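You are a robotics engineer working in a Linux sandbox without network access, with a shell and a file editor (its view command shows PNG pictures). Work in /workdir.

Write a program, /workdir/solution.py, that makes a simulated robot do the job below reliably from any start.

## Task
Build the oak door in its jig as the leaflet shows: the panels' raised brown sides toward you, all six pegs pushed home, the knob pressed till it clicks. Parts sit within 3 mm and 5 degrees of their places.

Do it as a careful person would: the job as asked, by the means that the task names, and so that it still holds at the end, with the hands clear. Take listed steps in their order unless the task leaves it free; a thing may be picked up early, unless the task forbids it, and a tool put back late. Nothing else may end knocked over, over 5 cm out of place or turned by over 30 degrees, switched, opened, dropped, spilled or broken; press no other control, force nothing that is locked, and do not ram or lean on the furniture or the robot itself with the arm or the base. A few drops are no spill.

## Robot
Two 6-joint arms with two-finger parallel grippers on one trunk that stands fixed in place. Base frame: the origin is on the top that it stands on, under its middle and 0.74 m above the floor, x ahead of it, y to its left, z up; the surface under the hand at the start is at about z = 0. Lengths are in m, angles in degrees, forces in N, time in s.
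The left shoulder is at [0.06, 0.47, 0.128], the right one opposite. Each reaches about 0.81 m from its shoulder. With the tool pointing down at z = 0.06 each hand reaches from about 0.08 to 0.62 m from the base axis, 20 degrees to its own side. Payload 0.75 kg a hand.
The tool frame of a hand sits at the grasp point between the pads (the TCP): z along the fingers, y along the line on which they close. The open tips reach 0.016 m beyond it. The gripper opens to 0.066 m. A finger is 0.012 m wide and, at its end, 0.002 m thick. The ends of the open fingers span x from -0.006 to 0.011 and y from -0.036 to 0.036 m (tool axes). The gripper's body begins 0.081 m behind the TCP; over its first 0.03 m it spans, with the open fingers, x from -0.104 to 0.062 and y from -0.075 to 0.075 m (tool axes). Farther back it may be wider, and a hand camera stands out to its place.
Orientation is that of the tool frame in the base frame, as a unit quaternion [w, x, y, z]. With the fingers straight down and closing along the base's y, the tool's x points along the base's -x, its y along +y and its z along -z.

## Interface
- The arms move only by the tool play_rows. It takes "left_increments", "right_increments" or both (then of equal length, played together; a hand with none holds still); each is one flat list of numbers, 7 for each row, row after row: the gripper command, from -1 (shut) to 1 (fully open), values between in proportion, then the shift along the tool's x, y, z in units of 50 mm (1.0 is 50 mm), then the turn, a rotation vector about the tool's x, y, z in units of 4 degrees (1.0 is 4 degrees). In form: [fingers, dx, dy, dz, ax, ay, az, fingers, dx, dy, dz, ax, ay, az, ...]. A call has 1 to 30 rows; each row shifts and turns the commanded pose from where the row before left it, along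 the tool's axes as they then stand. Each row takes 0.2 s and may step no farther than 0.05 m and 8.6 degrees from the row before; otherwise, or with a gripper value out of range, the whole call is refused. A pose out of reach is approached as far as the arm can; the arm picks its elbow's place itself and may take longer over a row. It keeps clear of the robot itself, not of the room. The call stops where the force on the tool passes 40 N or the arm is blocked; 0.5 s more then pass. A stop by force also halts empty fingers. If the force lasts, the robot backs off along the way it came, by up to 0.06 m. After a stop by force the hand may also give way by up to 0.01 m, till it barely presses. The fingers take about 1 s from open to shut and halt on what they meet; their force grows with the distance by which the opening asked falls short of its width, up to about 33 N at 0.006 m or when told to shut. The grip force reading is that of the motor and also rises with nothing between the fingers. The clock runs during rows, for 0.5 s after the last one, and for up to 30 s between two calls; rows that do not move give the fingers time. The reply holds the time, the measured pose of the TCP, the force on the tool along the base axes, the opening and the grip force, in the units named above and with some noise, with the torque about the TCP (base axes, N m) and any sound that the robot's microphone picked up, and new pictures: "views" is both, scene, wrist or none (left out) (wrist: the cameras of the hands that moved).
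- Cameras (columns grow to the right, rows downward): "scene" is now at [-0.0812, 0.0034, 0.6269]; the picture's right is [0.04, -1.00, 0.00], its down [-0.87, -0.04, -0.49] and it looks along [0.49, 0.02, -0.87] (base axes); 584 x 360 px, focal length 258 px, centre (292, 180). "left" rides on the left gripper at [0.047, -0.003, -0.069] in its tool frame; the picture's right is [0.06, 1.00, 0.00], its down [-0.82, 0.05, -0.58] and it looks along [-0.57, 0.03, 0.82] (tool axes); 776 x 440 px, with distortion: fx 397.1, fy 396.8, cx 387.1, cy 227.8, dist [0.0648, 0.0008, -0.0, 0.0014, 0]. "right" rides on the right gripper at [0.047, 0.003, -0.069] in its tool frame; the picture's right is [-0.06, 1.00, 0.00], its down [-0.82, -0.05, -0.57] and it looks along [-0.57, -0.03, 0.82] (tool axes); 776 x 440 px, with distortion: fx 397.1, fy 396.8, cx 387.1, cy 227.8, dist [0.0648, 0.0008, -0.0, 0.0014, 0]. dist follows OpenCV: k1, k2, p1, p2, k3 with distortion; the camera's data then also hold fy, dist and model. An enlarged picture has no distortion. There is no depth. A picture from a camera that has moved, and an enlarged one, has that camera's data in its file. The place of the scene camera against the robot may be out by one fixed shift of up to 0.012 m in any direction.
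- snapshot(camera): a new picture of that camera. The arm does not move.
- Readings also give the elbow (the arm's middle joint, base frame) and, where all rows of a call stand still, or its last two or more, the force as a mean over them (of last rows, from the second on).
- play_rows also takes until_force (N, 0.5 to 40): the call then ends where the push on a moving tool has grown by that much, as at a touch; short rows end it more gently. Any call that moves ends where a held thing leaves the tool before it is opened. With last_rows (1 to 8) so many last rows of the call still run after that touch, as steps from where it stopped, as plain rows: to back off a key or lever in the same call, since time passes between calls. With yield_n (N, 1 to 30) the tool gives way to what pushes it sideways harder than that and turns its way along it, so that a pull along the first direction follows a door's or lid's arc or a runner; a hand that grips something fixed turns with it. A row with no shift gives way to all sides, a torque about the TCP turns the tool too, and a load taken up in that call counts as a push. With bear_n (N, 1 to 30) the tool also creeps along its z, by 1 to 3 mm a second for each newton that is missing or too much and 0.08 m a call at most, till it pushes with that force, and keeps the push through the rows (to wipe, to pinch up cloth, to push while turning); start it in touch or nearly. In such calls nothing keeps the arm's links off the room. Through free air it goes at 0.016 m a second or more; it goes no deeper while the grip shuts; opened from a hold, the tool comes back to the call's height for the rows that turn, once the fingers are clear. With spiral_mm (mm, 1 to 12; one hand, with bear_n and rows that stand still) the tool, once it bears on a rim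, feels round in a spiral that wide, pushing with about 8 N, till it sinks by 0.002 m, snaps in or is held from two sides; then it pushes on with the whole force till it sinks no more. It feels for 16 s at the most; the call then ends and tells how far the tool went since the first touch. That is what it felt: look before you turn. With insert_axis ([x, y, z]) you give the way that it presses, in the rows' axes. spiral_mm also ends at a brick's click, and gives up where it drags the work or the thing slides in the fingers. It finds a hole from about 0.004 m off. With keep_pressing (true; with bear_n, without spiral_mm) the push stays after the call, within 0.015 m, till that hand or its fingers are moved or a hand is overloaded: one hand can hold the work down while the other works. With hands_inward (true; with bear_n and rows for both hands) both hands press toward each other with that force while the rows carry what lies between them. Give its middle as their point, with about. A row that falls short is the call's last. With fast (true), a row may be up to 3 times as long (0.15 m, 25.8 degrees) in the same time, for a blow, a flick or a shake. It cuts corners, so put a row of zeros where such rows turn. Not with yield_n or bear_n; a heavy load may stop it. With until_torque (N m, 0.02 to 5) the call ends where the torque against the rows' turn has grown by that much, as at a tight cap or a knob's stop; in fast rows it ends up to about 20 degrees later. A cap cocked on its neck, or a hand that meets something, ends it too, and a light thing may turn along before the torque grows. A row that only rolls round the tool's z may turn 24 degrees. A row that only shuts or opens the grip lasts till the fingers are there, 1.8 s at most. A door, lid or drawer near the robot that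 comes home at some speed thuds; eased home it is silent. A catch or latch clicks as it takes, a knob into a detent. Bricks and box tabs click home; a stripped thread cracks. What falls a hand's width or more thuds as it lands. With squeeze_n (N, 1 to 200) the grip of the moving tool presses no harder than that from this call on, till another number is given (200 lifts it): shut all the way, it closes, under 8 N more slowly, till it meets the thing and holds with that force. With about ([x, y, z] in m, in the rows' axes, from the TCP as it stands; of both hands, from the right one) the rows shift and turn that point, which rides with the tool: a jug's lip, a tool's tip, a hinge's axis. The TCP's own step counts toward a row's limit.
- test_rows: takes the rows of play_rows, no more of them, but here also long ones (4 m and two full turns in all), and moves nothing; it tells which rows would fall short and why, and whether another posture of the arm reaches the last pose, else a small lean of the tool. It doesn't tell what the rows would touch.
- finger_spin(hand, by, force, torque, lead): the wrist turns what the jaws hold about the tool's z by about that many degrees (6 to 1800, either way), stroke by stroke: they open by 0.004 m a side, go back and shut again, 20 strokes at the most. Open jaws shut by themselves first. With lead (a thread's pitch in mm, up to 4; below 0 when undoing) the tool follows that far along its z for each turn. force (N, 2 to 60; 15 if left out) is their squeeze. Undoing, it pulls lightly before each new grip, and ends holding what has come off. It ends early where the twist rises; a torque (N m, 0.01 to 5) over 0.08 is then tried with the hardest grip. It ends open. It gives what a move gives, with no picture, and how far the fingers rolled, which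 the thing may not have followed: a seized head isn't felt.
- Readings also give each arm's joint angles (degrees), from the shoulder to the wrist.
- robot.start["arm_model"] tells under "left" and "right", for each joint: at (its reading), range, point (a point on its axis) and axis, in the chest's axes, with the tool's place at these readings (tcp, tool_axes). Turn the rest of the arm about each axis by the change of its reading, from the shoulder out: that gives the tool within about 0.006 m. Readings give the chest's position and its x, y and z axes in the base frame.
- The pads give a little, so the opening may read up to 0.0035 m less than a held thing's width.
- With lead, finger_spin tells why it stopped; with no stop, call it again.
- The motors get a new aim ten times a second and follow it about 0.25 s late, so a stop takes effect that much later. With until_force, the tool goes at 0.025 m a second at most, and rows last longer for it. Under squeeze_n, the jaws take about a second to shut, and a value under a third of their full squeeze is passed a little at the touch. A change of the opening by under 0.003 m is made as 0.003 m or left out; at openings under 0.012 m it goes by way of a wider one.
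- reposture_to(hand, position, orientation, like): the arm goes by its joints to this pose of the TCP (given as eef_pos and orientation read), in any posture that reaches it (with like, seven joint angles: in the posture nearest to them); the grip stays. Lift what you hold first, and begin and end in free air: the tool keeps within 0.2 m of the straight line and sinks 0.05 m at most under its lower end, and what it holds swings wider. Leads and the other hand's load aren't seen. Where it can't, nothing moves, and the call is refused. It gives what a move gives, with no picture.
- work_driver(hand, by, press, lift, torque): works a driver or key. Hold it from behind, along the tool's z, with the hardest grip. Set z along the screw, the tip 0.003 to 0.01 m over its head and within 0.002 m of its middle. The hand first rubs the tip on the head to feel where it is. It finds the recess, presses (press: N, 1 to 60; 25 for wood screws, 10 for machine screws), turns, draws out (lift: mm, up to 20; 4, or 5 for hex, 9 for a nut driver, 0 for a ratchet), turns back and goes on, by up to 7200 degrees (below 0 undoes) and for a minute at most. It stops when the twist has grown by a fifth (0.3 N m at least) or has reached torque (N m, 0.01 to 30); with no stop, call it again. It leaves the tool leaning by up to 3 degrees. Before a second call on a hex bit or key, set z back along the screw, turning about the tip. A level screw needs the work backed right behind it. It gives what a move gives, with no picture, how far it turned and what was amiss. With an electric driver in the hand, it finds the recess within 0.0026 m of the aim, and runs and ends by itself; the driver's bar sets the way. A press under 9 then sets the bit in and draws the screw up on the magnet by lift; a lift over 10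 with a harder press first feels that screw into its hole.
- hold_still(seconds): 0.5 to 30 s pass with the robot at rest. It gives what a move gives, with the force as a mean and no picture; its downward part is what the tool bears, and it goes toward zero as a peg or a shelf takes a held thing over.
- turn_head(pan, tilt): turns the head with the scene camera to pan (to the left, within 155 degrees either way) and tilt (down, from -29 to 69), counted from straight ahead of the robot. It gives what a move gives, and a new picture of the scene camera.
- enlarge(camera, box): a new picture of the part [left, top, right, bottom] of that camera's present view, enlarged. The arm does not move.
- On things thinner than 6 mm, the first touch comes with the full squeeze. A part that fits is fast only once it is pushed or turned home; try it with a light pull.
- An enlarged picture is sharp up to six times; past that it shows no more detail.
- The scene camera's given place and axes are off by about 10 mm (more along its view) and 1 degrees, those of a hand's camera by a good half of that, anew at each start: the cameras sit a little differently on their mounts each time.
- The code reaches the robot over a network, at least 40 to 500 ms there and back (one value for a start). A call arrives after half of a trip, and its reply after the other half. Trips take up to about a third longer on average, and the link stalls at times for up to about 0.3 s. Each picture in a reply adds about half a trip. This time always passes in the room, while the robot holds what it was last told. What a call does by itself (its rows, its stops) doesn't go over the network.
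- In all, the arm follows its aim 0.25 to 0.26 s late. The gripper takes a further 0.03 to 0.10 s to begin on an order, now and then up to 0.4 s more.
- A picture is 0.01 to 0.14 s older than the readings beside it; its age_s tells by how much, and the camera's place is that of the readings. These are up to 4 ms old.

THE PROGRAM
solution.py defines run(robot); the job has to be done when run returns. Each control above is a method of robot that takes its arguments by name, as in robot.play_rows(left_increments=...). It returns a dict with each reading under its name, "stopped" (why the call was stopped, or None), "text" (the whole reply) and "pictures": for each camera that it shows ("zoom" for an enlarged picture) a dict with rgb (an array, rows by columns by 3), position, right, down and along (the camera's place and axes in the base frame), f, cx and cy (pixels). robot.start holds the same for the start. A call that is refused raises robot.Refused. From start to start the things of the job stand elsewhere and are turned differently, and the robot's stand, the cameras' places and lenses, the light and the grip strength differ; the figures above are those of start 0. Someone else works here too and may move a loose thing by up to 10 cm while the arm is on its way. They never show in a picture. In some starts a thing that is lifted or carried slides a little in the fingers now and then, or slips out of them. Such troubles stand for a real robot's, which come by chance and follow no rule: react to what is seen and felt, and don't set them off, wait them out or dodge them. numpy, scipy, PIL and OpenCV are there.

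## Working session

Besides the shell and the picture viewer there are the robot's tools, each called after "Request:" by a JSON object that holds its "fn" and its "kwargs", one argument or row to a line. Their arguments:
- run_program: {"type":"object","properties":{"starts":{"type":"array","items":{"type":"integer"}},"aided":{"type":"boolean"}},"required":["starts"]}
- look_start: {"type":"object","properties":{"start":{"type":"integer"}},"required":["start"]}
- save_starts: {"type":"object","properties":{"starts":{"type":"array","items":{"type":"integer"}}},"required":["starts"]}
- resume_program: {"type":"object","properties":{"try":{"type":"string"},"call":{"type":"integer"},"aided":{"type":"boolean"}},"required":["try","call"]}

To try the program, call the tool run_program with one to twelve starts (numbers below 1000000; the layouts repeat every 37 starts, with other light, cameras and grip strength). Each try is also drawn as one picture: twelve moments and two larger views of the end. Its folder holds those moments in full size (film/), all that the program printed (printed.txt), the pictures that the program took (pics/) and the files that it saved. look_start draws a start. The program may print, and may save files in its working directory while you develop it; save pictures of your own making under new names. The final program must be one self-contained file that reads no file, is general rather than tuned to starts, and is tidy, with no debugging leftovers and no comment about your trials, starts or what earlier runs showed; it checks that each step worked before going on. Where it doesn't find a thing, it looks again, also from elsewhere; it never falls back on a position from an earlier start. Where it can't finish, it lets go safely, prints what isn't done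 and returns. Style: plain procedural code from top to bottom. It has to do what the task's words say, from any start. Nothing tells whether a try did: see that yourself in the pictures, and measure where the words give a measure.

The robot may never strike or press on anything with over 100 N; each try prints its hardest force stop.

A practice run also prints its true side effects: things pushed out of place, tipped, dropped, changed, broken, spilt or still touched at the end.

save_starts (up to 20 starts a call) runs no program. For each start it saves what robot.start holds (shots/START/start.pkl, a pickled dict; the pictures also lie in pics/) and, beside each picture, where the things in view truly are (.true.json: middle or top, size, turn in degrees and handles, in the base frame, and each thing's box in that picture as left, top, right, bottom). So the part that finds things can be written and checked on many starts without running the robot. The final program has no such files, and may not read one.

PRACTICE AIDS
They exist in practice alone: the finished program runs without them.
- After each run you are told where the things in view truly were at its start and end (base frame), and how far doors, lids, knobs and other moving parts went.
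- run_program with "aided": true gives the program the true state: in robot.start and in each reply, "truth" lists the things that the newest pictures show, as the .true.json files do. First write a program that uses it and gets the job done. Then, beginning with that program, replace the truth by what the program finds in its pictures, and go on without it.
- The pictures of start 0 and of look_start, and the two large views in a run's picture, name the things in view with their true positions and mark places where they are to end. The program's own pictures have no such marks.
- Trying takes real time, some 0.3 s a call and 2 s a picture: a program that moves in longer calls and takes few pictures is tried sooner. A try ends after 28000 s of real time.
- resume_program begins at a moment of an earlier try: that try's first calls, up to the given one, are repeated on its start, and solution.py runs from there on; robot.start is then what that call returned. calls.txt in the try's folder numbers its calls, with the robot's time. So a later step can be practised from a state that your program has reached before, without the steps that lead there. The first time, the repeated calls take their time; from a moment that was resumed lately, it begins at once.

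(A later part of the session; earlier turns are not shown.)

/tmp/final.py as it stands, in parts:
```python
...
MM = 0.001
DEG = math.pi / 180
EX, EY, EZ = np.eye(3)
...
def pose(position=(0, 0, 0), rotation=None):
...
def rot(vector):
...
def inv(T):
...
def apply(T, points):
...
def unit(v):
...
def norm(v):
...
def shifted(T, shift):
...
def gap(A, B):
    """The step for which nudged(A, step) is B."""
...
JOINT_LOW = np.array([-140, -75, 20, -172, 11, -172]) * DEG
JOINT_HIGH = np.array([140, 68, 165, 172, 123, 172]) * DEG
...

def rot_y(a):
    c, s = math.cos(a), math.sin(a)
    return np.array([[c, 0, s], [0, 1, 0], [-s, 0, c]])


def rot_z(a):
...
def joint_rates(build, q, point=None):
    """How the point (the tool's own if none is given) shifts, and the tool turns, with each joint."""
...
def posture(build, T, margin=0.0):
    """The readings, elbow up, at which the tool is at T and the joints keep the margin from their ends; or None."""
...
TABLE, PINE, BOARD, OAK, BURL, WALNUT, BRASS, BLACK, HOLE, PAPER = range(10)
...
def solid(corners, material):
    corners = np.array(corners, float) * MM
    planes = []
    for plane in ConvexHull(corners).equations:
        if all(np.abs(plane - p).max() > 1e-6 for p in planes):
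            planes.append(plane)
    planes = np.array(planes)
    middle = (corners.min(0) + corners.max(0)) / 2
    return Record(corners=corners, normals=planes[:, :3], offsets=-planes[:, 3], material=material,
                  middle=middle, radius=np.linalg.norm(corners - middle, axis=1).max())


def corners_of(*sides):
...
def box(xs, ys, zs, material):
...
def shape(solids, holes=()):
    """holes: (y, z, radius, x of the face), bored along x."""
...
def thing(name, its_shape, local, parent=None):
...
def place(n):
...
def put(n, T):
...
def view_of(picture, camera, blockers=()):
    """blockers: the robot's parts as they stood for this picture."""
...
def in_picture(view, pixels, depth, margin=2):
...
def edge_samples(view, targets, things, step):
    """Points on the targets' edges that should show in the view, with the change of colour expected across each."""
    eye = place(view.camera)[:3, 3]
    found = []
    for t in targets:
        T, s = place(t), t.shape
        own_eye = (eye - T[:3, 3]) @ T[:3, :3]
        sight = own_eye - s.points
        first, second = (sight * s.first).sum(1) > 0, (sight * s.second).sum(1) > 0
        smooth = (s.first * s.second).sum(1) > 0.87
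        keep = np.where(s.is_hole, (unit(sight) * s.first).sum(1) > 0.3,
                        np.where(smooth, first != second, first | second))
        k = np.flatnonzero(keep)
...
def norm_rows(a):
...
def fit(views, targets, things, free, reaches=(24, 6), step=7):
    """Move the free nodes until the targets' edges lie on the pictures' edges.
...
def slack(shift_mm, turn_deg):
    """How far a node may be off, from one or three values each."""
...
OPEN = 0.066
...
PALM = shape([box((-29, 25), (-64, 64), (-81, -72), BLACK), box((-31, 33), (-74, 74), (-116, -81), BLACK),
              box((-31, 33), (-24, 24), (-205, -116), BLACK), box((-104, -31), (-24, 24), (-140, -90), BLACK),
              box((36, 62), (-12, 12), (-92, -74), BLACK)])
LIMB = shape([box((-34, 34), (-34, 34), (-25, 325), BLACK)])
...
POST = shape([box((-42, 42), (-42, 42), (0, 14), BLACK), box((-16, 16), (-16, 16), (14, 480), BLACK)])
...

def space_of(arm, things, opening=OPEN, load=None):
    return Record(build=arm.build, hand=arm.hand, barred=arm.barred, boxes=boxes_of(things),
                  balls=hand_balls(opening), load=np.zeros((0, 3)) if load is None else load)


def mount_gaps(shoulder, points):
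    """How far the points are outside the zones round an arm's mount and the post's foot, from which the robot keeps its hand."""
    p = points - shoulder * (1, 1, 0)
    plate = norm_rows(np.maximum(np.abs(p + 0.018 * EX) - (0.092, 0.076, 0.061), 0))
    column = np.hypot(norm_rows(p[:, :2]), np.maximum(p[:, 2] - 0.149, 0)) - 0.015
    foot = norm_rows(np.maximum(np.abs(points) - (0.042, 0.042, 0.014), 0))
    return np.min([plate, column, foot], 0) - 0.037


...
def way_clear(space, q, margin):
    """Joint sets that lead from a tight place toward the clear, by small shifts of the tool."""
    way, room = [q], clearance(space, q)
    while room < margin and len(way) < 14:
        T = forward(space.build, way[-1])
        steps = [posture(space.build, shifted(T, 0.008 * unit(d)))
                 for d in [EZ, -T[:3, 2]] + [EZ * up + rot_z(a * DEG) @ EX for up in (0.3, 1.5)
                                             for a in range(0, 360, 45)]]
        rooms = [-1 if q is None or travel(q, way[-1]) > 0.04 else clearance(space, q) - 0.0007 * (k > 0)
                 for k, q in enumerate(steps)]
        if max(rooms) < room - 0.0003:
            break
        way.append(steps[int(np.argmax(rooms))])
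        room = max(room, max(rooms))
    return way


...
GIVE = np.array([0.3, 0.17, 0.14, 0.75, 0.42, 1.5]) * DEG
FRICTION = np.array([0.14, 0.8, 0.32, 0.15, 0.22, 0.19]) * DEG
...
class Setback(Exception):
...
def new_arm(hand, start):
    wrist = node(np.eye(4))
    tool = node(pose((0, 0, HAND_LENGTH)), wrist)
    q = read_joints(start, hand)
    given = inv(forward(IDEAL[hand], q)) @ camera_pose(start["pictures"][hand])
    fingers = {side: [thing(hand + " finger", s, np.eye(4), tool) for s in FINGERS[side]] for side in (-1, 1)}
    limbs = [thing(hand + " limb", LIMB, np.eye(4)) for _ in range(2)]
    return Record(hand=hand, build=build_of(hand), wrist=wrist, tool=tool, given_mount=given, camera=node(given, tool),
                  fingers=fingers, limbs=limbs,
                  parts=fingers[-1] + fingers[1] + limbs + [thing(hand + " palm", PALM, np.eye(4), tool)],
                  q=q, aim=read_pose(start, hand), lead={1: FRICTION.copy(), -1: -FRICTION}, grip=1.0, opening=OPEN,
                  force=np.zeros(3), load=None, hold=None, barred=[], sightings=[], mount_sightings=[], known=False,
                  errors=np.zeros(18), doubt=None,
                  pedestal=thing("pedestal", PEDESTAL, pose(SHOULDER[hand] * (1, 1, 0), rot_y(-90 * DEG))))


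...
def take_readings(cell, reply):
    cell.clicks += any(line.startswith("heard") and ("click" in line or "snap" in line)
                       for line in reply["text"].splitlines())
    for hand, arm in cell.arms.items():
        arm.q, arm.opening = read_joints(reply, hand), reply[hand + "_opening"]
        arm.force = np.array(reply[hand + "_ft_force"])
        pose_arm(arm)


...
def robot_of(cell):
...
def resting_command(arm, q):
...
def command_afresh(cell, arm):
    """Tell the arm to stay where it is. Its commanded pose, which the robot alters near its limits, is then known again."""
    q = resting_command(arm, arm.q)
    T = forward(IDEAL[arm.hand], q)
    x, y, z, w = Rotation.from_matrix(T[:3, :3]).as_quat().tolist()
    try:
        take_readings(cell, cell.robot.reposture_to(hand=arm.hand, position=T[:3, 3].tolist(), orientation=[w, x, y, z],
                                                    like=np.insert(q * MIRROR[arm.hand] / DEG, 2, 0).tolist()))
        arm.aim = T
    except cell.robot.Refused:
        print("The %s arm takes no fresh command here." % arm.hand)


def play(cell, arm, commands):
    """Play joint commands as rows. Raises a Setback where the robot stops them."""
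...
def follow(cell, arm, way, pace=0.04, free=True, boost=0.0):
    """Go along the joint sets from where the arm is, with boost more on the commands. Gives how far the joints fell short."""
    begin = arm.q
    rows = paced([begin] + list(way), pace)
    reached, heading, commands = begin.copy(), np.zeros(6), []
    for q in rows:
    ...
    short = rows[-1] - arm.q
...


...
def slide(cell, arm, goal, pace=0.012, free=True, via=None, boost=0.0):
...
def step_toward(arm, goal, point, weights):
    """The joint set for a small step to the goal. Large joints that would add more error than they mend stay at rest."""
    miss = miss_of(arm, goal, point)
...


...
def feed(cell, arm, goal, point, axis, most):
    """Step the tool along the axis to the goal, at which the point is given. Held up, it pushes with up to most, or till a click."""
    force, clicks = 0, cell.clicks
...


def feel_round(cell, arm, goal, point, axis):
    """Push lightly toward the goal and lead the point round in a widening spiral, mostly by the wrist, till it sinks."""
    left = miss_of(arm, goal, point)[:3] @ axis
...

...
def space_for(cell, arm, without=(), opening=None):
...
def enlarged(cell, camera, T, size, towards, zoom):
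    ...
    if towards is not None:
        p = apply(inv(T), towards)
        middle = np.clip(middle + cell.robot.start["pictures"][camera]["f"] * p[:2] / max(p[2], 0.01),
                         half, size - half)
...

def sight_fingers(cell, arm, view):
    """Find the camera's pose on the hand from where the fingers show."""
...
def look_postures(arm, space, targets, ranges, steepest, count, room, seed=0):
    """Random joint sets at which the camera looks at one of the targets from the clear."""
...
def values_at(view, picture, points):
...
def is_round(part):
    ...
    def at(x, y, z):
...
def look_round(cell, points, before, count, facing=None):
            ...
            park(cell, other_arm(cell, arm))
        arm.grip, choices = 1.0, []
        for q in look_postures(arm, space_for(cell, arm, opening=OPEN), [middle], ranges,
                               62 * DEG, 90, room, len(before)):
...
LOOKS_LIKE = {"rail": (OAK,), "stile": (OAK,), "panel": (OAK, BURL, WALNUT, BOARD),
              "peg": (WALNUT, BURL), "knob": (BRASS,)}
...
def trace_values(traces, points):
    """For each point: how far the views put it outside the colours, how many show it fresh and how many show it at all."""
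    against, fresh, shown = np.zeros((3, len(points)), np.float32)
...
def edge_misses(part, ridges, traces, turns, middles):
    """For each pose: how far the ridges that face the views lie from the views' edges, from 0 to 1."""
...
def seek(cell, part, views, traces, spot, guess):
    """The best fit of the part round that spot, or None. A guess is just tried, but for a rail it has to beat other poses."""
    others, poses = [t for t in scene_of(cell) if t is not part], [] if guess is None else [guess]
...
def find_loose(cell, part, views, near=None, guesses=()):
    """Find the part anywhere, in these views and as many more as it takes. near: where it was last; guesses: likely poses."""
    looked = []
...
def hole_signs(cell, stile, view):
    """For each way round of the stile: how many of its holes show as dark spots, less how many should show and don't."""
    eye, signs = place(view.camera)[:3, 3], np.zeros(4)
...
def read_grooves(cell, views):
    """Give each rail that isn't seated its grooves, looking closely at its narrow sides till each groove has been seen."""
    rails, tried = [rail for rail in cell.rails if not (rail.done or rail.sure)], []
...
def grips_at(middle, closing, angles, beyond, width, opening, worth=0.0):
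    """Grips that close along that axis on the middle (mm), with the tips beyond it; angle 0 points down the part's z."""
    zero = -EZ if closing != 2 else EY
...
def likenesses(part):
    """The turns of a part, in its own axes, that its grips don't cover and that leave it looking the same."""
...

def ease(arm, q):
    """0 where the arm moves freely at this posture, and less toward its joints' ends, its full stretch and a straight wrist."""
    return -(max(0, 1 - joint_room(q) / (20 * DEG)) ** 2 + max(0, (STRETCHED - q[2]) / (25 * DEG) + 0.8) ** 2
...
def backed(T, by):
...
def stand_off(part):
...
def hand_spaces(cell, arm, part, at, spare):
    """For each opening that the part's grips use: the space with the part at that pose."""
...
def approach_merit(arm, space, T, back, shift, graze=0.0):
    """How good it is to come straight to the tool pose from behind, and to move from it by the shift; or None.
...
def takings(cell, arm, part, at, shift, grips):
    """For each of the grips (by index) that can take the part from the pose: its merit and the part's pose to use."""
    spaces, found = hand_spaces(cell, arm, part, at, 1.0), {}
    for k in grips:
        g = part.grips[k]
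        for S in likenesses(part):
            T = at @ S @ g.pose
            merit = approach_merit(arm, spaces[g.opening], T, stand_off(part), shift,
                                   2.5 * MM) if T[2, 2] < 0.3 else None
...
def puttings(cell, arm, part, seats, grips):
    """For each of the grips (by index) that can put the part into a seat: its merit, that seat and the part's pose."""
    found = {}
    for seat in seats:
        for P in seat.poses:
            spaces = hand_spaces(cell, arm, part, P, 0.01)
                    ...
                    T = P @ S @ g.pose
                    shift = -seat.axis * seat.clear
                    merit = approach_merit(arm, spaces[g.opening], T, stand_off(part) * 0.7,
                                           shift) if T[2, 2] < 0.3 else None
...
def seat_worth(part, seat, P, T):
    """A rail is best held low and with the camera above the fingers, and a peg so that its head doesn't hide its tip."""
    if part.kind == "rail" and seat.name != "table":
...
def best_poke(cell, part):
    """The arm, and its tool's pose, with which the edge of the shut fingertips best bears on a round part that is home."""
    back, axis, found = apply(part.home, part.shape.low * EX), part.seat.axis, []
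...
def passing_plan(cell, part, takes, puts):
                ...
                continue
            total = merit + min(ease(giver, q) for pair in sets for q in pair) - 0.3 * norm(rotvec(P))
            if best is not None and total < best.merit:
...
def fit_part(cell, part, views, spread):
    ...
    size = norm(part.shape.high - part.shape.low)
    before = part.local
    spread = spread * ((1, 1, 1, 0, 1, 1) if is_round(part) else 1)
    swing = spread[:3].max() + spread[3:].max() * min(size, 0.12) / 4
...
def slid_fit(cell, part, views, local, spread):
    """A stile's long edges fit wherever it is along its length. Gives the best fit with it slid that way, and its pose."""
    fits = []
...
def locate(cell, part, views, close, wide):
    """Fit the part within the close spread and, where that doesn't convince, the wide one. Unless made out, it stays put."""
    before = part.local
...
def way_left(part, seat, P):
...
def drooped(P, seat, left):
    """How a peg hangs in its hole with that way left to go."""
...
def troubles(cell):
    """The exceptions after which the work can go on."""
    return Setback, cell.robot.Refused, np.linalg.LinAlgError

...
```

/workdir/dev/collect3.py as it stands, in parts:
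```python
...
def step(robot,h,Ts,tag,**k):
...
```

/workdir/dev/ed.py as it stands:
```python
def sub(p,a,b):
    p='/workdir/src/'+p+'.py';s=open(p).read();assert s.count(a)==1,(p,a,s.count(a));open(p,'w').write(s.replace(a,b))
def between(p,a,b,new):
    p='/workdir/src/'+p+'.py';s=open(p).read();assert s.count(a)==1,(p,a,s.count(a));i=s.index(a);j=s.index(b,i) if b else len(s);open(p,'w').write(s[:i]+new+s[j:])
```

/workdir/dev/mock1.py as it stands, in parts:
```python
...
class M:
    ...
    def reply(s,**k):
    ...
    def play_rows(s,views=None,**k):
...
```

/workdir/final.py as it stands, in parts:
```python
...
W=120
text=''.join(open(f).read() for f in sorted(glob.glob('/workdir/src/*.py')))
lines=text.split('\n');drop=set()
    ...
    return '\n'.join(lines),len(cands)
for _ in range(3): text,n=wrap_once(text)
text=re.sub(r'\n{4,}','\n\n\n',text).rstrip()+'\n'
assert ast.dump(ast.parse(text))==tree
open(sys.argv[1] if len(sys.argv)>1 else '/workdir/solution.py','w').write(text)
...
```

```bash
cd /workdir/dev; cat > /tmp/e3.py <<'E'
from ed import *
import glob,re
def anyf(old,new):
    fs=[f for f in glob.glob('/workdir/src/*.py') if old in open(f).read()]
    assert fs,old
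    for f in fs:
        t=open(f).read();open(f,'w').write(t.replace(old,new))
for a,b in [
("How far the points are outside the zones round an arm's mount and the post's foot, from which the robot keeps its hand.","How far the points are outside the zones round an arm's mount and the post's foot that the robot avoids."),
("Tell the arm to stay where it is. Its commanded pose, which the robot alters near its limits, is then known again.","Tell the arm to stay put. Its commanded pose, which the robot alters near its limits, is then known again."),
("Go along the joint sets from where the arm is, with boost more on the commands. Gives how far the joints fell short.","Go along the joint sets, with boost more on the commands. Gives how far the joints fell short."),
("The joint set for a small step to the goal. Large joints that would add more error than they mend stay at rest.","The joint set for a small step to the goal. Large joints that would add more error than they mend rest."),
("Step the tool along the axis to the goal, at which the point is given. Held up, it pushes with up to most, or till a click.","Step the tool along the axis to the goal, or till a click. Held up, it pushes with up to most newtons."),
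("Push lightly toward the goal and lead the point round in a widening spiral, mostly by the wrist, till it sinks.","Push lightly toward the goal and lead the point round in a spiral, mostly by the wrist, till it sinks."),
("For each point: how far the views put it outside the colours, how many show it fresh and how many show it at all.","For each point: how far the views put it outside the colours, how many show it fresh, and how many at all."),
("The best fit of the part round that spot, or None. A guess is just tried, but for a rail it has to beat other poses.","The best fit of the part round that spot, or None. A guess is just tried; a rail's has to beat other poses."),
("Find the part anywhere, in these views and as many more as it takes. near: where it was last; guesses: likely poses.","Find the part anywhere, taking more views if need be. near: where it was last; guesses: likely poses."),
("For each way round of the stile: how many of its holes show as dark spots, less how many should show and don't.","For each way round of the stile: how many of its holes show as dark spots, less how many fail to."),
("Give each rail that isn't seated its grooves, looking closely at its narrow sides till each groove has been seen.","Give each loose rail its grooves, looking closely at its narrow sides till each groove has been seen."),
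("Grips that close along that axis on the middle (mm), with the tips beyond it; angle 0 points down the part's z.","Grips that close along that axis on the middle (mm), with the tips beyond it; angle 0 points down its z."),
("0 where the arm moves freely at this posture, and less toward its joints' ends, its full stretch and a straight wrist.","0 where an arm moves freely, and less toward its joints' ends, its full stretch and a straight wrist."),
("A rail is best held low and with the camera above the fingers, and a peg so that its head doesn't hide its tip.","A rail is best held low with the camera above the fingers, and a peg so that its head doesn't hide its tip."),
("The arm, and its tool's pose, with which the edge of the shut fingertips best bears on a round part that is home.","The arm and tool pose with which the edge of the shut fingertips best bears on a round part that is home."),
("A stile's long edges fit wherever it is along its length. Gives the best fit with it slid that way, and its pose.","A stile's long edges fit anywhere along its length. Gives the best fit with it slid that way, and its pose."),
("Fit the part within the close spread and, where that doesn't convince, the wide one. Unless made out, it stays put.","Fit the part within the close spread or, failing that, the wide one. Unless made out, it stays put."),
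("def sight_fingers(cell, arm, view)","def sight_fingers(arm, view)"),("sight_fingers(cell, arm, view)","sight_fingers(arm, view)"),
("def ease(arm, q)","def ease(q)"),("ease(arm, q)","ease(q)"),("ease(giver, q)","ease(q)"),
("    before = part.local\n    spread = spread *","    before = part.local  # dev\n    spread = spread *"),
('''        arm.force = np.array(reply[hand + "_ft_force"])\n''','''        arm.force = np.array(reply[hand + "_ft_force"])  # dev\n'''),
("force=np.zeros(3), load=None","load=None"),
(""",
                  middle=middle, radius=np.linalg.norm(corners - middle, axis=1).max())""",", middle=middle)"),
("cell.robot.Refused, np.linalg.LinAlgError","cell.robot.Refused, ValueError"),
('''def rot_y(a):''','''def rot_y(a):'''),
]: anyf(a,b)
E
PYTHONPATH=. python3 /tmp/e3.py; cd ..; python3 final.py /tmp/final.py; cat src/*.py > /tmp/cat.py; diff /tmp/cat.py /tmp/final.py | grep '^>' | cut -c3- | head -150
```

```text
unread fields set()
2965 lines
    return Record(solids=solids, holes=holes, points=rows[:, :3], tangents=rows[:, 3:6],
                  first=rows[:, 6:9], second=rows[:, 9:12],
    solids += [box((-89.2, -80.8), ys, (0, 34), PINE)
               for ys in ((-105, -89.5), (-60.5, -14.5), (14.5, 60.5), (89.5, 105))]
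    solids.append(box((-3.8, 3.8), [side * (13.5 if side in grooves else 22.5) for side in (-1, 1)],
                      (-62.5, 62.5), OAK))
    return shape([solid(corners_of((-3.2, 3.2), (-64, 64), (-67.5, 67.5))
                        + corners_of((-2, 2), (-62.7, 62.7), (-70.5, 70.5)), BURL),
                  solid(corners_of([-3.2], (-54.5, 54.5), (-61, 61)) + corners_of([-7.5], (-38.5, 38.5), (-45, 45)),
                        BURL),
        keep = np.where(s.is_hole, (unit(sight) * s.first).sum(1) > 0.3,
                        np.where(smooth, first != second, first | second))
    likeness = np.where(samples.faint[:, None], 0.6 * np.abs(change[..., 0]) / (size + 1e-6),
                        np.clip(1.5 * likeness, 0, 1))
    pull = np.column_stack([samples.across,
                            -(samples.across * p[:, :2]).sum(1) / p[:, 2]]) * (samples.view.f / p[:, 2:])
            shake = np.linalg.cholesky(np.linalg.inv(4 * np.eye(len(prior))
                                                     + rates.T @ rates / len(rates) / (0.5 * blur) ** 2))
PEDESTAL = shape([turned_solid([(0, 104), (14, 104)], BLACK, 8),
                  turned_solid([(14, 74), (85, 74), (165, 45)], BLACK, 8)])
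                      + [(-45, 0, -118, 22), (-78, -8, -114, 28), (-78, 8, -114, 28),
                         (50, 0, -72, 14), (38, 0, -82, 12)]) * MM
    return np.vstack([np.column_stack([elbow + along * (wrist - elbow),
                                       [0.055, 0.05, 0.048, 0.046, 0.044, 0.04, 0.038]]),
    own[:hand] = np.minimum(own[:hand],
                            mount_gaps(SHOULDER[space.hand], apply(forward(IDEAL[space.hand], q), space.balls[:, :3])))
                 for d in [EZ, -T[:3, 2]] + [EZ * up + rot_z(a * DEG) @ EX for up in (0.3, 1.5)
                                             for a in range(0, 360, 45)]]
        rooms = [-1 if q is None or travel(q, way[-1]) > 0.04 else clearance(space, q) - 0.0007 * (k > 0)
                 for k, q in enumerate(steps)]
            target = trees[side][random.integers(len(trees[side]))][0] + random.normal(size=6) * 0.2 + (0, -0.25,
                                                                                                        -0.1, 0, 0, 0)
                  fingers=fingers, limbs=limbs,
                  parts=fingers[-1] + fingers[1] + limbs + [thing(hand + " palm", PALM, np.eye(4), tool)],
    cell = Record(robot=robot, arms=arms, fixtures=[], parts=[], rails=[], ghosts=[], leaflet=None,
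                  clicks=0, cleared=False,
    cell.clicks += any(line.startswith("heard") and ("click" in line or "snap" in line)
                       for line in reply["text"].splitlines())
            play(cell, arm,
                 [resting_command(arm, q) + GIVE * (force * axis @ joint_rates(arm.build, q, point + back)[:3])] * 2)
        steps = np.array([turns @ rot(axis * k * 51 * DEG) @ unit(np.cross(axis, EZ)) * (1 + k / 15) * MM
                          for k in range(first, first + 15)])
        play(cell, arm,
             middle + steps[1:] + FRICTION * np.sign(np.diff(steps, axis=0)) * (np.ptp(steps, axis=0) > 0.12 * DEG))
        take_readings(cell, cell.robot.play_rows(**{arm.hand + "_increments": [arm.grip, 0, 0, 0, 0, 0, 0] * 2},
                                                 views="none"))
    things = [t for t in scene_of(cell) + other_arm(cell, arm).parts
              if t is not arm.load and all(t is not u for u in without)]
ERROR_SPREAD = np.r_[slack((11, 11, 3), (0.6, 0.6, 1.2)), np.array([1, 0.7, 0.4, 3, 2.5, 3.5]) * DEG,
                     slack((5, 5, 11), 0.5)]
    return view_of(enlarged(cell, "scene", place(cell.head), size, towards, zoom), cell.head,
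                   robot_of(cell) + cell.frame)
        middle = np.clip(middle + cell.robot.start["pictures"][camera]["f"] * p[:2] / max(p[2], 0.01),
                         half, size - half)
            terms.append((np.eye(18)[12:], np.r_[step[:3, 3], rotvec(step)],
                          covariance + np.diag(slack(0.3, 0.12) ** 2)))
            terms.append((rates, gap(C, s.camera),
                          s.covariance + np.diag(slack(0.35, 0.09) ** 2) * (0.15 if newest else 1)))
        fit([hand_only], fingers, fingers, [(arm.camera, slack((4, 4, 6), 0.5))], (16, 6)
            if arm.mount_sightings else (60, 20), 3)
        C = frame(target - along * random.uniform(*ranges), random.normal(size=3),
                  along) @ pose(rotation=rot(EX * -8 * DEG))
    choices = [q for q in look_postures(arm, space, targets, (0.22, 0.3), 48 * DEG, 160, 0.07)
               if forward(arm.build, q)[2, 3] > 0.16]
    scores = np.array([values_at(view, picture, np.vstack([inside, outside]) @ rot_z(turn).T + shifts[:, None])
                       @ weights
    rays = unit(apply(cell.kit.local, corners_of(np.arange(-0.13, 0.14, 0.012), np.arange(-0.48, 0.48, 0.012), [0]))
                - eye)
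        T, score = best_spot(overview, bright, inside, outside, near + np.arange(5) * 0.008,
                             right + np.arange(25) * 0.008,
        result = fit([overview] + views, [cell.leaflet], scene_of(cell),
                     [(cell.leaflet, slack((8, 8, 0), (0, 0, 3)))], (24, 10, 4))
    cell.panels = [new_part(cell, "panel", "panel %d" % (i + 1), PANEL, 0.12, at(x, -0.33, 0.0795))
                   for i, x in enumerate((0.01, 0.085))]
    cell.pegs = [new_part(cell, "peg", "peg %d" % (i + 1), PEG, 0.004, at(x, y, 0.0297))
                 for i, (x, y) in enumerate(PEG_HOMES)]
        for q in look_postures(arm, space_for(cell, arm, opening=OPEN), [middle], ranges,
                               62 * DEG, 90, room, len(before)):
            worth = [3 * shown + norm_rows(seen.reshape(-1, 3) - side).min(initial=1.0) * 2 - 0.6 * travel(arm.q, q)
                     for q, side, shown in choices]
TINTS = [(TABLE, -0.7, 0.3, 0, 0), (OAK, -0.35, 0.45, 0.27, -0.06), (OAK, 0.35, 0.9, 0.12, -0.13),
         (PINE, -0.3, 0.6, 0.26, 0.1),
LOOKS_LIKE = {"rail": (OAK,), "stile": (OAK,), "panel": (OAK, BURL, WALNUT, BOARD),
              "peg": (WALNUT, BURL), "knob": (BRASS,)}
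    misses = [(0.5 * (tint[..., 0] - np.clip(tint[..., 0], low, high))) ** 2 + (tint[..., 1] - u) ** 2
              + (1.4 * (tint[..., 2] - v)) ** 2
    alike = np.isin(material,
                    LOOKS_LIKE[kind] + (BLACK, PAPER) + (() if kind in ("rail", "stile") else (BOARD, BURL, BRASS)))
                  outside=cv2.distanceTransform(1 - closed, cv2.DIST_L2, 3),
                  off_edge=cv2.distanceTransform(~edges, cv2.DIST_L2, 3))
        shown = (np.maximum(sight @ s.first[ridges].T, sight @ s.second[ridges].T)
                 > 0) & in_picture(t.view, pixels, depth)
        return cost[at[..., 0], at[..., 1],
                    at[..., 2]].mean(1) + 0.25 * (edge_misses(part, ridges, clearest, turns, middles) - 1)
            if misfit < (0.45 if is_round(part) else 0.35) and len(found) < count and all(apart(part, T, U) > size / 18
                                                                                          for U in found):
    against, fresh, _ = trace_values([t for t in traces if any(t.view is v for v in chosen)],
                                     apply(place(part), part.skin * 0.9))
    guesses = [T for T in guesses
               if all(apart(part, T, place(other)) > 0.012 for other in cell.parts if other is not part)]
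            doubtful.append((-1 if not result else result.merit if result.checked or T is None else 0.3,
                             len(doubtful), spot))
        doubtful = [d for d in sorted(doubtful, reverse=True)
                    if sum(norm(d[2] - p) < 0.05 for p in looked) < 1 + (d[0] > 0.3)]
        views += look_round(cell, places[0] + np.array(corners_of((-0.04, 0, 0.04), (-0.04, 0, 0.04), [0.002])),
                            views, 2)
            signs[k] += np.clip((np.median(shades[24:]) - np.quantile(shades[:24], 0.2)) / 0.08 - 2,
                                -1, 1) * min(size / 3, 1)
            grips.append(Record(pose=G, closing=closing, middle=np.array(middle) * MM,
                                width=width * MM, opening=opening * MM,
            grips += grips_at((0, 0, z), 1, (45, 60, 75, 90, 105, 120, 135, 225, 240, 255, 270, 285, 300, 315),
                              1.5, 45, 55, worth - 1)
            grips += grips_at((0, 0, z), 1, [side * angle for side in (-1, 1) for angle in range(45, 136, 15)],
                              3.5, 27, 40, -2.8)
            grips += grips_at((0, y, 0), 2, (45, 60, 90, 120, 135, 225, 240, 270, 300, 315), 5,
                              45, 66, -1 - (y / 35) ** 2)
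    return Record(name=name, poses=poses, axis=axis, clear=clear, depth=depth, caught=caught,
                  worth=worth, mates=list(mates), play=play)
    things = [t for t in scene_of(cell) + (other.parts if travel(other.q, PARK[other.hand]) < 0.05 else [])
              if t is not part]
    around = min(clearance(space, q, 0.07)
                 for q in (sets[0], sets[2], (sets[0] + sets[1]) / 2, (sets[1] + sets[2]) / 2))
    from_post = min((norm_rows(apply(U, PALM_BALLS[:, :3])[:, :2]) - PALM_BALLS[:, 3]).min()
                    for U in (T, backed(T, back)))
            merit = approach_merit(arm, spaces[g.opening], T, stand_off(part), shift,
                                   2.5 * MM) if T[2, 2] < 0.3 else None
                    merit = approach_merit(arm, spaces[g.opening], T, stand_off(part) * 0.7,
                                           shift) if T[2, 2] < 0.3 else None
        takes = {hand: takings(cell, arm, part, place(part), shift, range(len(part.grips)))
                 for hand, arm in cell.arms.items()}
    faces = [rot(axis * side * 90 * DEG) for axis in (EY, EX)
             for side in (1, -1)] if part.kind == "rail" else [np.eye(3)]
                    best = Record(merit=merit + onward, arm=arm, grip=part.grips[k],
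                                  take=takes[hand][k], put=lays[k], meeting=None)
    for A, B in ((first.pose, second.pose), (backed(first.pose, 0.03), second.pose),
                 (first.pose, backed(second.pose, 0.03))):
            sets = [stations(arm, [P @ g.pose, backed(P @ g.pose, stand_off(part))])
                    for arm, g in ((giver, grips[a]), (taker, grips[b]))]
        astray = norm(gap(place(arm.tool), backed(place(part) @ likeness @ g.pose, back))[:3]) > (0.012
                                                                                                  if back else 0.004)
        plans.append(Record(merit=merit + 2, arm=cell.arms[hand], grip=part.grips[k],
                            take=takes[hand][k], put=puts[hand][k], meeting=None))
    starts = [nudged(P, step * k)
              for k in np.linspace(0, 1, int(np.clip(most_left(part, seat, P) / 0.004 + 1.3, 1, 5)))]
        starts = [drooped(P, seat, left * MM)
                  for left in sorted((0, 4, 8, 12, 16), key=lambda left: abs(left * MM + step[:3] @ seat.axis))]
                slide(cell, arm, shifted(place(arm.tool), -seat.axis * (seat.clear - way_left(part, seat, P))),
                      0.008, free=False)
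    feed(cell, arm, shifted(poke.pose, beyond), poke.point + beyond, seat.axis,
         (24 if part is cell.knob else 12) + 6 * part.pokes)
```

```bash
cd /workdir/dev; cat > /tmp/e4.py <<'E'
import glob
def anyf(old,new):
    fs=[f for f in glob.glob('/workdir/src/*.py') if old in open(f).read()]
    assert len(fs)==1,(old,fs)
    t=open(fs[0]).read();assert t.count(old)==1,old;open(fs[0],'w').write(t.replace(old,new))
for a,b in [
('''points=rows[:, :3], tangents=rows[:, 3:6], first=rows[:, 6:9], second=rows[:, 9:12],
                  spacing=rows[:, 12], is_hole=rows[:, 13] > 0, low=corners.min(0), high=corners.max(0))''',
'''low=corners.min(0), high=corners.max(0), points=rows[:, :3],
                  tangents=rows[:, 3:6], first=rows[:, 6:9], second=rows[:, 9:12], spacing=rows[:, 12],
                  is_hole=rows[:, 13] > 0)'''),
('''    return shape([solid(corners_of((-3.2, 3.2), (-64, 64), (-67.5, 67.5)) + corners_of((-2, 2), (-62.7, 62.7), (-70.5, 70.5)), BURL),
                  solid(corners_of([-3.2], (-54.5, 54.5), (-61, 61)) + corners_of([-7.5], (-38.5, 38.5), (-45, 45)), BURL),
                  box((-9, -7.5), (-38.3, 38.3), (-44.8, 44.8), BURL), box((3.2, 5.1), (-54, 54), (-60.4, 60.4), OAK)])''',
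'''    plate = corners_of((-3.2, 3.2), (-64, 64), (-67.5, 67.5)) + corners_of((-2, 2), (-62.7, 62.7), (-70.5, 70.5))
    bevel = corners_of([-3.2], (-54.5, 54.5), (-61, 61)) + corners_of([-7.5], (-38.5, 38.5), (-45, 45))
    return shape([solid(plate, BURL), solid(bevel, BURL), box((-9, -7.5), (-38.3, 38.3), (-44.8, 44.8), BURL),
                  box((3.2, 5.1), (-54, 54), (-60.4, 60.4), OAK)])'''),
('''    pull = np.column_stack([samples.across, -(samples.across * p[:, :2]).sum(1) / p[:, 2]]) * (samples.view.f / p[:, 2:])
    pull = pull @ C[:3, :3].T''','''    pull = np.column_stack([samples.across, -(samples.across * p[:, :2]).sum(1) / p[:, 2]])
    pull = pull * (samples.view.f / p[:, 2:]) @ C[:3, :3].T'''),
('''            shake = np.linalg.cholesky(np.linalg.inv(4 * np.eye(len(prior)) + rates.T @ rates / len(rates) / (0.5 * blur) ** 2))''',
'''            information = 4 * np.eye(len(prior)) + rates.T @ rates / len(rates) / (0.5 * blur) ** 2
            shake = np.linalg.cholesky(np.linalg.inv(information))'''),
('''        steps = [posture(space.build, shifted(T, 0.008 * unit(d)))
                 for d in [EZ, -T[:3, 2]] + [EZ * up + rot_z(a * DEG) @ EX for up in (0.3, 1.5) for a in range(0, 360, 45)]]''',
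'''        slants = [EZ * up + rot_z(a * DEG) @ EX for up in (0.3, 1.5) for a in range(0, 360, 45)]
        steps = [posture(space.build, shifted(T, 0.008 * unit(d))) for d in [EZ, -T[:3, 2]] + slants]'''),
('''            target = trees[side][random.integers(len(trees[side]))][0] + random.normal(size=6) * 0.2 + (0, -0.25, -0.1, 0, 0, 0)
            target = np.clip(target, JOINT_LOW + 0.1, JOINT_HIGH - 0.1)''',
'''            target = trees[side][random.integers(len(trees[side]))][0] + random.normal(size=6) * 0.2
            target = np.clip(target + (0, -0.25, -0.1, 0, 0, 0), JOINT_LOW + 0.1, JOINT_HIGH - 0.1)'''),
('''    limbs = [thing(hand + " limb", LIMB, np.eye(4)) for _ in range(2)]
''','''    limbs = [thing(hand + " limb", LIMB, np.eye(4)) for _ in range(2)]
    palm = thing(hand + " palm", PALM, np.eye(4), tool)
'''),
('''limbs + [thing(hand + " palm", PALM, np.eye(4), tool)],''','''limbs + [palm],'''),
('''leaflet=None, clicks=0, cleared=False,
                  frame=[thing("post", POST, np.eye(4))] + [arm.pedestal for arm in arms.values()],
                  random=np.random.default_rng(5))''','''leaflet=None, clicks=0,
                  frame=[thing("post", POST, np.eye(4))] + [arm.pedestal for arm in arms.values()],
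                  cleared=False, random=np.random.default_rng(5))'''),
('''            play(cell, arm, [resting_command(arm, q) + GIVE * (force * axis @ joint_rates(arm.build, q, point + back)[:3])] * 2)''',
'''            torques = force * axis @ joint_rates(arm.build, q, point + back)[:3]
            play(cell, arm, [resting_command(arm, q) + GIVE * torques] * 2)'''),
('''        play(cell, arm, middle + steps[1:] + FRICTION * np.sign(np.diff(steps, axis=0)) * (np.ptp(steps, axis=0) > 0.12 * DEG))''',
'''        leads = FRICTION * np.sign(np.diff(steps, axis=0)) * (np.ptp(steps, axis=0) > 0.12 * DEG)
        play(cell, arm, middle + steps[1:] + leads)'''),
('''    for _ in range(3):
        before = arm.opening
        take_readings(cell, cell.robot.play_rows(**{arm.hand + "_increments": [arm.grip, 0, 0, 0, 0, 0, 0] * 2}, views="none"))''',
'''    rows = [arm.grip, 0, 0, 0, 0, 0, 0] * 2
    for _ in range(3):
        before = arm.opening
        take_readings(cell, cell.robot.play_rows(**{arm.hand + "_increments": rows}, views="none"))'''),
('''    return view_of(enlarged(cell, "scene", place(cell.head), size, towards, zoom), cell.head, robot_of(cell) + cell.frame)''',
'''    picture = enlarged(cell, "scene", place(cell.head), size, towards, zoom)
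    return view_of(picture, cell.head, robot_of(cell) + cell.frame)'''),
('''        p = apply(inv(T), towards)
        middle = np.clip(middle + cell.robot.start["pictures"][camera]["f"] * p[:2] / max(p[2], 0.01), half, size - half)''',
'''        p, f = apply(inv(T), towards), cell.robot.start["pictures"][camera]["f"]
        middle = np.clip(middle + f * p[:2] / max(p[2], 0.01), half, size - half)'''),
('''        fit([hand_only], fingers, fingers, [(arm.camera, slack((4, 4, 6), 0.5))], (16, 6) if arm.mount_sightings else (60, 20), 3)''',
'''        reaches = (16, 6) if arm.mount_sightings else (60, 20)
        fit([hand_only], fingers, fingers, [(arm.camera, slack((4, 4, 6), 0.5))], reaches, 3)'''),
('''        C = frame(target - along * random.uniform(*ranges), random.normal(size=3), along) @ pose(rotation=rot(EX * -8 * DEG))
        q = posture(arm.build, C @ inv(arm.camera.local), 7 * DEG)''',
'''        C = frame(target - along * random.uniform(*ranges), random.normal(size=3), along)
        q = posture(arm.build, C @ pose(rotation=rot(EX * -8 * DEG)) @ inv(arm.camera.local), 7 * DEG)'''),
('''    scores = np.array([values_at(view, picture, np.vstack([inside, outside]) @ rot_z(turn).T + shifts[:, None]) @ weights
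                       for turn in turns])''','''    points = np.vstack([inside, outside])
    scores = np.array([values_at(view, picture, points @ rot_z(turn).T + shifts[:, None]) @ weights for turn in turns])'''),
('''    rays = unit(apply(cell.kit.local, corners_of(np.arange(-0.13, 0.14, 0.012), np.arange(-0.48, 0.48, 0.012), [0])) - eye)''',
'''    ground = corners_of(np.arange(-0.13, 0.14, 0.012), np.arange(-0.48, 0.48, 0.012), [0])
    rays = unit(apply(cell.kit.local, ground) - eye)'''),
('''inside, outside, near + np.arange(5) * 0.008, right + np.arange(25) * 0.008,
                             np.arange(-12, 13, 3) * DEG)''','''inside, outside, near + np.arange(5) * 0.008,
                             right + np.arange(25) * 0.008, np.arange(-12, 13, 3) * DEG)'''),
('''        arm.grip, choices = 1.0, []
        for q in look_postures(arm, space_for(cell, arm, opening=OPEN), [middle]''','''        arm.grip, space, choices = 1.0, space_for(cell, arm, opening=OPEN), []
        for q in look_postures(arm, space, [middle]'''),
('''(OAK, 0.35, 0.9, 0.12, -0.13), (PINE, -0.3, 0.6, 0.26, 0.1),
         (PINE, 0.45, 0.8, 0.1, 0.08), (BOARD, -0.2, 0.4, 0.33, 0.16), (BURL, -0.25, 0.3, 0.43, 0.12),
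         (WALNUT, -1.0, -0.25, 0.38, 0.1), (BRASS, -0.5, 0.5, 0.42, 0.33), (BLACK, -3, -0.6, 0.14, -0.09)]''',
'''(OAK, 0.35, 0.9, 0.12, -0.13),
         (PINE, -0.3, 0.6, 0.26, 0.1), (PINE, 0.45, 0.8, 0.1, 0.08), (BOARD, -0.2, 0.4, 0.33, 0.16),
         (BURL, -0.25, 0.3, 0.43, 0.12), (WALNUT, -1.0, -0.25, 0.38, 0.1), (BRASS, -0.5, 0.5, 0.42, 0.33),
         (BLACK, -3, -0.6, 0.14, -0.09)]'''),
(''' + (1.4 * (tint[..., 2] - v)) ** 2
              for _, low''','''
              + (1.4 * (tint[..., 2] - v)) ** 2 for _, low'''),
('''    alike = np.isin(material, LOOKS_LIKE[kind] + (BLACK, PAPER) + (() if kind in ("rail", "stile") else (BOARD, BURL, BRASS)))''',
'''    browns = () if kind in ("rail", "stile") else (BOARD, BURL, BRASS)
    alike = np.isin(material, LOOKS_LIKE[kind] + (BLACK, PAPER) + browns)'''),
('''        shown = (np.maximum(sight @ s.first[ridges].T, sight @ s.second[ridges].T) > 0) & in_picture(t.view, pixels, depth)
        shown &= norm_rows(points - eye) < t.reach[y, x] + 0.006''','''        shown = np.maximum(sight @ s.first[ridges].T, sight @ s.second[ridges].T) > 0
        shown &= in_picture(t.view, pixels, depth) & (norm_rows(points - eye) < t.reach[y, x] + 0.006)'''),
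('''        return cost[at[..., 0], at[..., 1], at[..., 2]].mean(1) + 0.25 * (edge_misses(part, ridges, clearest, turns, middles) - 1)''',
'''        misses = edge_misses(part, ridges, clearest, turns, middles)
        return cost[at[..., 0], at[..., 1], at[..., 2]].mean(1) + 0.25 * (misses - 1)'''),
('''    found = []
    for group, flat, count in''','''    found, worst = [], 0.45 if is_round(part) else 0.35
    for group, flat, count in'''),
('''misfit < (0.45 if is_round(part) else 0.35) and''','''misfit < worst and'''),
('''            signs[k] += np.clip((np.median(shades[24:]) - np.quantile(shades[:24], 0.2)) / 0.08 - 2, -1, 1) * min(size / 3, 1)''',
'''            darker = np.median(shades[24:]) - np.quantile(shades[:24], 0.2)
            signs[k] += np.clip(darker / 0.08 - 2, -1, 1) * min(size / 3, 1)'''),
('''middle=np.array(middle) * MM, width=width * MM, opening=opening * MM,
                                worth=worth))''','''middle=np.array(middle) * MM, width=width * MM,
                                opening=opening * MM, worth=worth))'''),
('''    spaces, found = hand_spaces(cell, arm, part, at, 1.0), {}
    for k in grips:
        g = part.grips[k]
        for S in likenesses(part):
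            T = at @ S @ g.pose
            merit = approach_merit(arm, spaces[g.opening], T, stand_off(part), shift, 2.5 * MM) if T[2, 2] < 0.3 else None''',
'''    spaces, back, found = hand_spaces(cell, arm, part, at, 1.0), stand_off(part), {}
    for k in grips:
        g = part.grips[k]
        for S in likenesses(part):
            T = at @ S @ g.pose
            merit = approach_merit(arm, spaces[g.opening], T, back, shift, 2.5 * MM) if T[2, 2] < 0.3 else None'''),
('''    found = {}
    for seat in seats:
        for P in seat.poses:''','''    back, found = stand_off(part) * 0.7, {}
    for seat in seats:
        shift = -seat.axis * seat.clear
        for P in seat.poses:'''),
('''                    shift = -seat.axis * seat.clear
                    merit = approach_merit(arm, spaces[g.opening], T, stand_off(part) * 0.7, shift)''','''                    merit = approach_merit(arm, spaces[g.opening], T, back, shift)'''),
('''    faces = [rot(axis * side * 90 * DEG) for axis in (EY, EX) for side in (1, -1)] if part.kind == "rail" else [np.eye(3)]
    best = None''','''    sides = [rot(axis * side * 90 * DEG) for axis in (EY, EX) for side in (1, -1)]
    faces, best = sides if part.kind == "rail" else [np.eye(3)], None'''),
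('''        astray = norm(gap(place(arm.tool), backed(place(part) @ likeness @ g.pose, back))[:3]) > (0.012 if back else 0.004)
        if astray or not seen:''','''        astray = norm(gap(place(arm.tool), backed(place(part) @ likeness @ g.pose, back))[:3])
        if astray > (0.012 if back else 0.004) or not seen:'''),
('''        starts = [drooped(P, seat, left * MM) for left in sorted((0, 4, 8, 12, 16), key=lambda left: abs(left * MM + step[:3] @ seat.axis))]''',
'''        lefts = sorted((0, 4, 8, 12, 16), key=lambda left: abs(left * MM + step[:3] @ seat.axis))
        starts = [drooped(P, seat, left * MM) for left in lefts]'''),
('''                slide(cell, arm, shifted(place(arm.tool), -seat.axis * (seat.clear - way_left(part, seat, P))), 0.008, free=False)''',
'''                back = -seat.axis * (seat.clear - way_left(part, seat, P))
                slide(cell, arm, shifted(place(arm.tool), back), 0.008, free=False)'''),
]: anyf(a,b)
E
python3 /tmp/e4.py; cd ..; python3 final.py /tmp/final.py; cat dev/mock1.py | head -70
```

```text
unread fields set()
2947 lines
# kinematic mock with ray-cast pictures
import pickle,json,sys,numpy as np,time,os
g={};exec(open('/workdir/solution.py').read(),g);globals().update(g);SAG*=0;GIVE*=0
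class M:
    class Refused(Exception): pass
    def __init__(s,n):
        s.start=pickle.load(open(f'/workdir/shots/{n}/start.pkl','rb'));tr=s.start['truth']=json.load(open(f'/workdir/shots/{n}/pics/000_scene.true.json'))['things']
        s.c=new_cell(s);s.T={h:read_pose(s.start,h) for h in HANDS};s.op={h:OPEN for h in HANDS};s.t=0;s.calls=0
        k=np.array([t for t in tr if t['name']=='door knob'][0]['centre'])-(0.006,0.403,0.029);k[2]=0
        s.c.kit=node(pose(k));s.c.fixtures=[thing(n,sh,pose(k+at)) for n,(sh,at) in FIXTURES.items()];fill_racks(s.c);s.c.leaflet=thing('l',LEAFLET,pose(k+(0.32,-0.06,0)))
        for i,t in enumerate([t for t in tr if 'rail' in t['name'] and 'stand' not in t['name']]):
            new_part(s.c,'rail','r',RAILS[(-1,1) if 'double' in t['name'] else (1,)],.07,pose((*t['centre'][:2],.0095),rot_z(t['yaw']*DEG)@rot_y(90*DEG)))
        s.held={};s.faults=eval(os.environ.get('FAULT','{}'));s.cmd=dict(s.T)
        s.H=frame((-0.074,0,0.634),(-0.83,0,-0.558),(0.558,0,-0.83))
    def reply(s,**k):
        r=dict(s.start,stopped=None,text='',time=s.t,**k);s.calls+=1
        for h in HANDS:
            q=posture(IDEAL[h],s.T[h],-1);T,P,_=chain(IDEAL[h],q);x,y,z,w=Rotation.from_matrix(T[:3,:3]).as_quat()
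            r.update({h+'_eef_pos':T[:3,3],h+'_orientation':[w,x,y,z],h+'_joint angles':np.insert(q*MIRROR[h]/DEG,2,0),h+'_elbow':P[2],h+'_opening':s.op[h]})
        take_readings(s.c,r)
        if getattr(s,'out',None) and any(s.op[h]<1e-4 and norm(apply(s.T[h],TIP)-place(s.out)[:3,3])<.022 for h in HANDS): put(s.out,shifted(place(s.out),(.005,0,0)));s.out=None
        if norm(place(s.c.knob)[:3,3]-apply(s.c.kit.local,(-.0095,-.08,.207)))<.003 and s.c.knob.parent: r['text']='heard: snap'
        return r
    def play_rows(s,views=None,**k):
        for h in HANDS:
            if h+'_increments' in k:
                R=np.reshape(k[h+'_increments'],(-1,7));assert 0<len(R)<=30;s.t+=0.5+0.2*len(R)
                for r in R:
                    assert norm(r[1:4])<=1 and norm(r[4:])*4<=8.6
                    s.T[h]=s.cmd[h]=s.cmd[h]@pose(r[1:4]*0.05,rot(r[4:]*4*DEG))
                    if h in s.held and is_round(s.held[h]):
                        p=apply(inv(s.c.kit.local),(s.T[h]@s.held[h].local)[:3,3])
                        if abs(p[1])<.18 and -.0095<p[0]<.05 and p[2]<.22: s.T[h]=shifted(s.T[h],(-.0095-p[0],0,0))
                    s.fingers(h,(r[0]+1)/2*OPEN)
                if h in s.held and len(R)>12 and s.held[h].kind in s.faults and s.T[h][2,3]>0.06:
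                    p=s.held[h];p.local=turned_about(p.local,TIP-(0,0,.004),EY*s.faults.pop(p.kind)*DEG)
        return s.reply()
    def fingers(s,h,op):
        if h in s.held and op>s.op[h]:
            s.reply();p=s.held.pop(h)
            if p.parent is s.c.arms[h].tool: attach(p,None)
            if p.kind=='peg' and abs(place(p)[1,3]-s.c.kit.local[1,3]-.157)<.01 and place(p)[2,3]>.15: put(p,shifted(place(p),(-.005,0,0)));s.out=p
        if h not in s.held and op<1e-4<s.op[h]:
            s.reply();tip=apply(s.T[h],TIP-(0,0,.004))
            for p in s.c.parts:
                o=apply(inv(place(p)),tip)
                if np.all((o>p.shape.low-.001)&(o<p.shape.high+.001)):
                    s.held[h]=p;attach(p,s.c.arms[h].tool);s.op[h]=np.ptp(apply(p.local,p.skin)[:,1]) if p.kind in('peg','knob') else (p.shape.high-p.shape.low)[np.abs(p.local[1,:3]).argmax()];break
        if h not in s.held: s.op[h]=op
    def reposture_to(s,hand,position,orientation,like):
        s.T[hand]=s.cmd[hand]=read_pose({hand+'_eef_pos':position,hand+'_orientation':orientation},hand);return s.reply()
    def turn_head(s,pan,tilt): return s.reply(pictures={'scene':s.enlarge('scene',[0,0,584,360])['pictures']['zoom']})
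    def snapshot(s,camera): return s.reply()
    def enlarge(s,camera,box):
        p=s.start['pictures'][camera];H,W=p['rgb'].shape[:2];z=W/(box[2]-box[0]);C=s.H if camera=='scene' else place(s.c.arms[camera].camera)
        p=dict(position=C[:3,3],right=C[:3,0],down=C[:3,1],along=C[:3,2],f=p['f']*z,cx=(W/2-box[0])*z,cy=(H/2-box[1])*z)
        v=Record(camera=node(C),f=p['f']/2,centre=np.array([p['cx'],p['cy']])/2-.5)
        px=np.array(np.meshgrid(np.arange(W//2),np.arange(H//2))).reshape(2,-1).T
        _,m,n,_=cast(C[:3,3],rays_through(v,px),scene_of(s.c)+robot_of(s.c))
        p['rgb']=cv2.resize((np.exp(COLOUR[m])*(0.68+0.32*n[:,2:]*np.where(n[:,2:]>0,1,.5))).reshape(H//2,W//2,3),(W,H)).astype(np.uint8)
        return {'pictures':{'zoom':p}}
D=os.environ.get('MD','/tmp/m');os.makedirs(D,exist_ok=True);os.chdir(D)
for n in sys.argv[1:]:
    os.system('rm -f %s/*'%D);g['LOGF'].clear()
    open('log.txt','w');t=time.time();m=M(int(n));g['run'](m);print(n,m.calls,round(m.t),round(time.time()-t));print(open('log.txt').read()[-700:])
```

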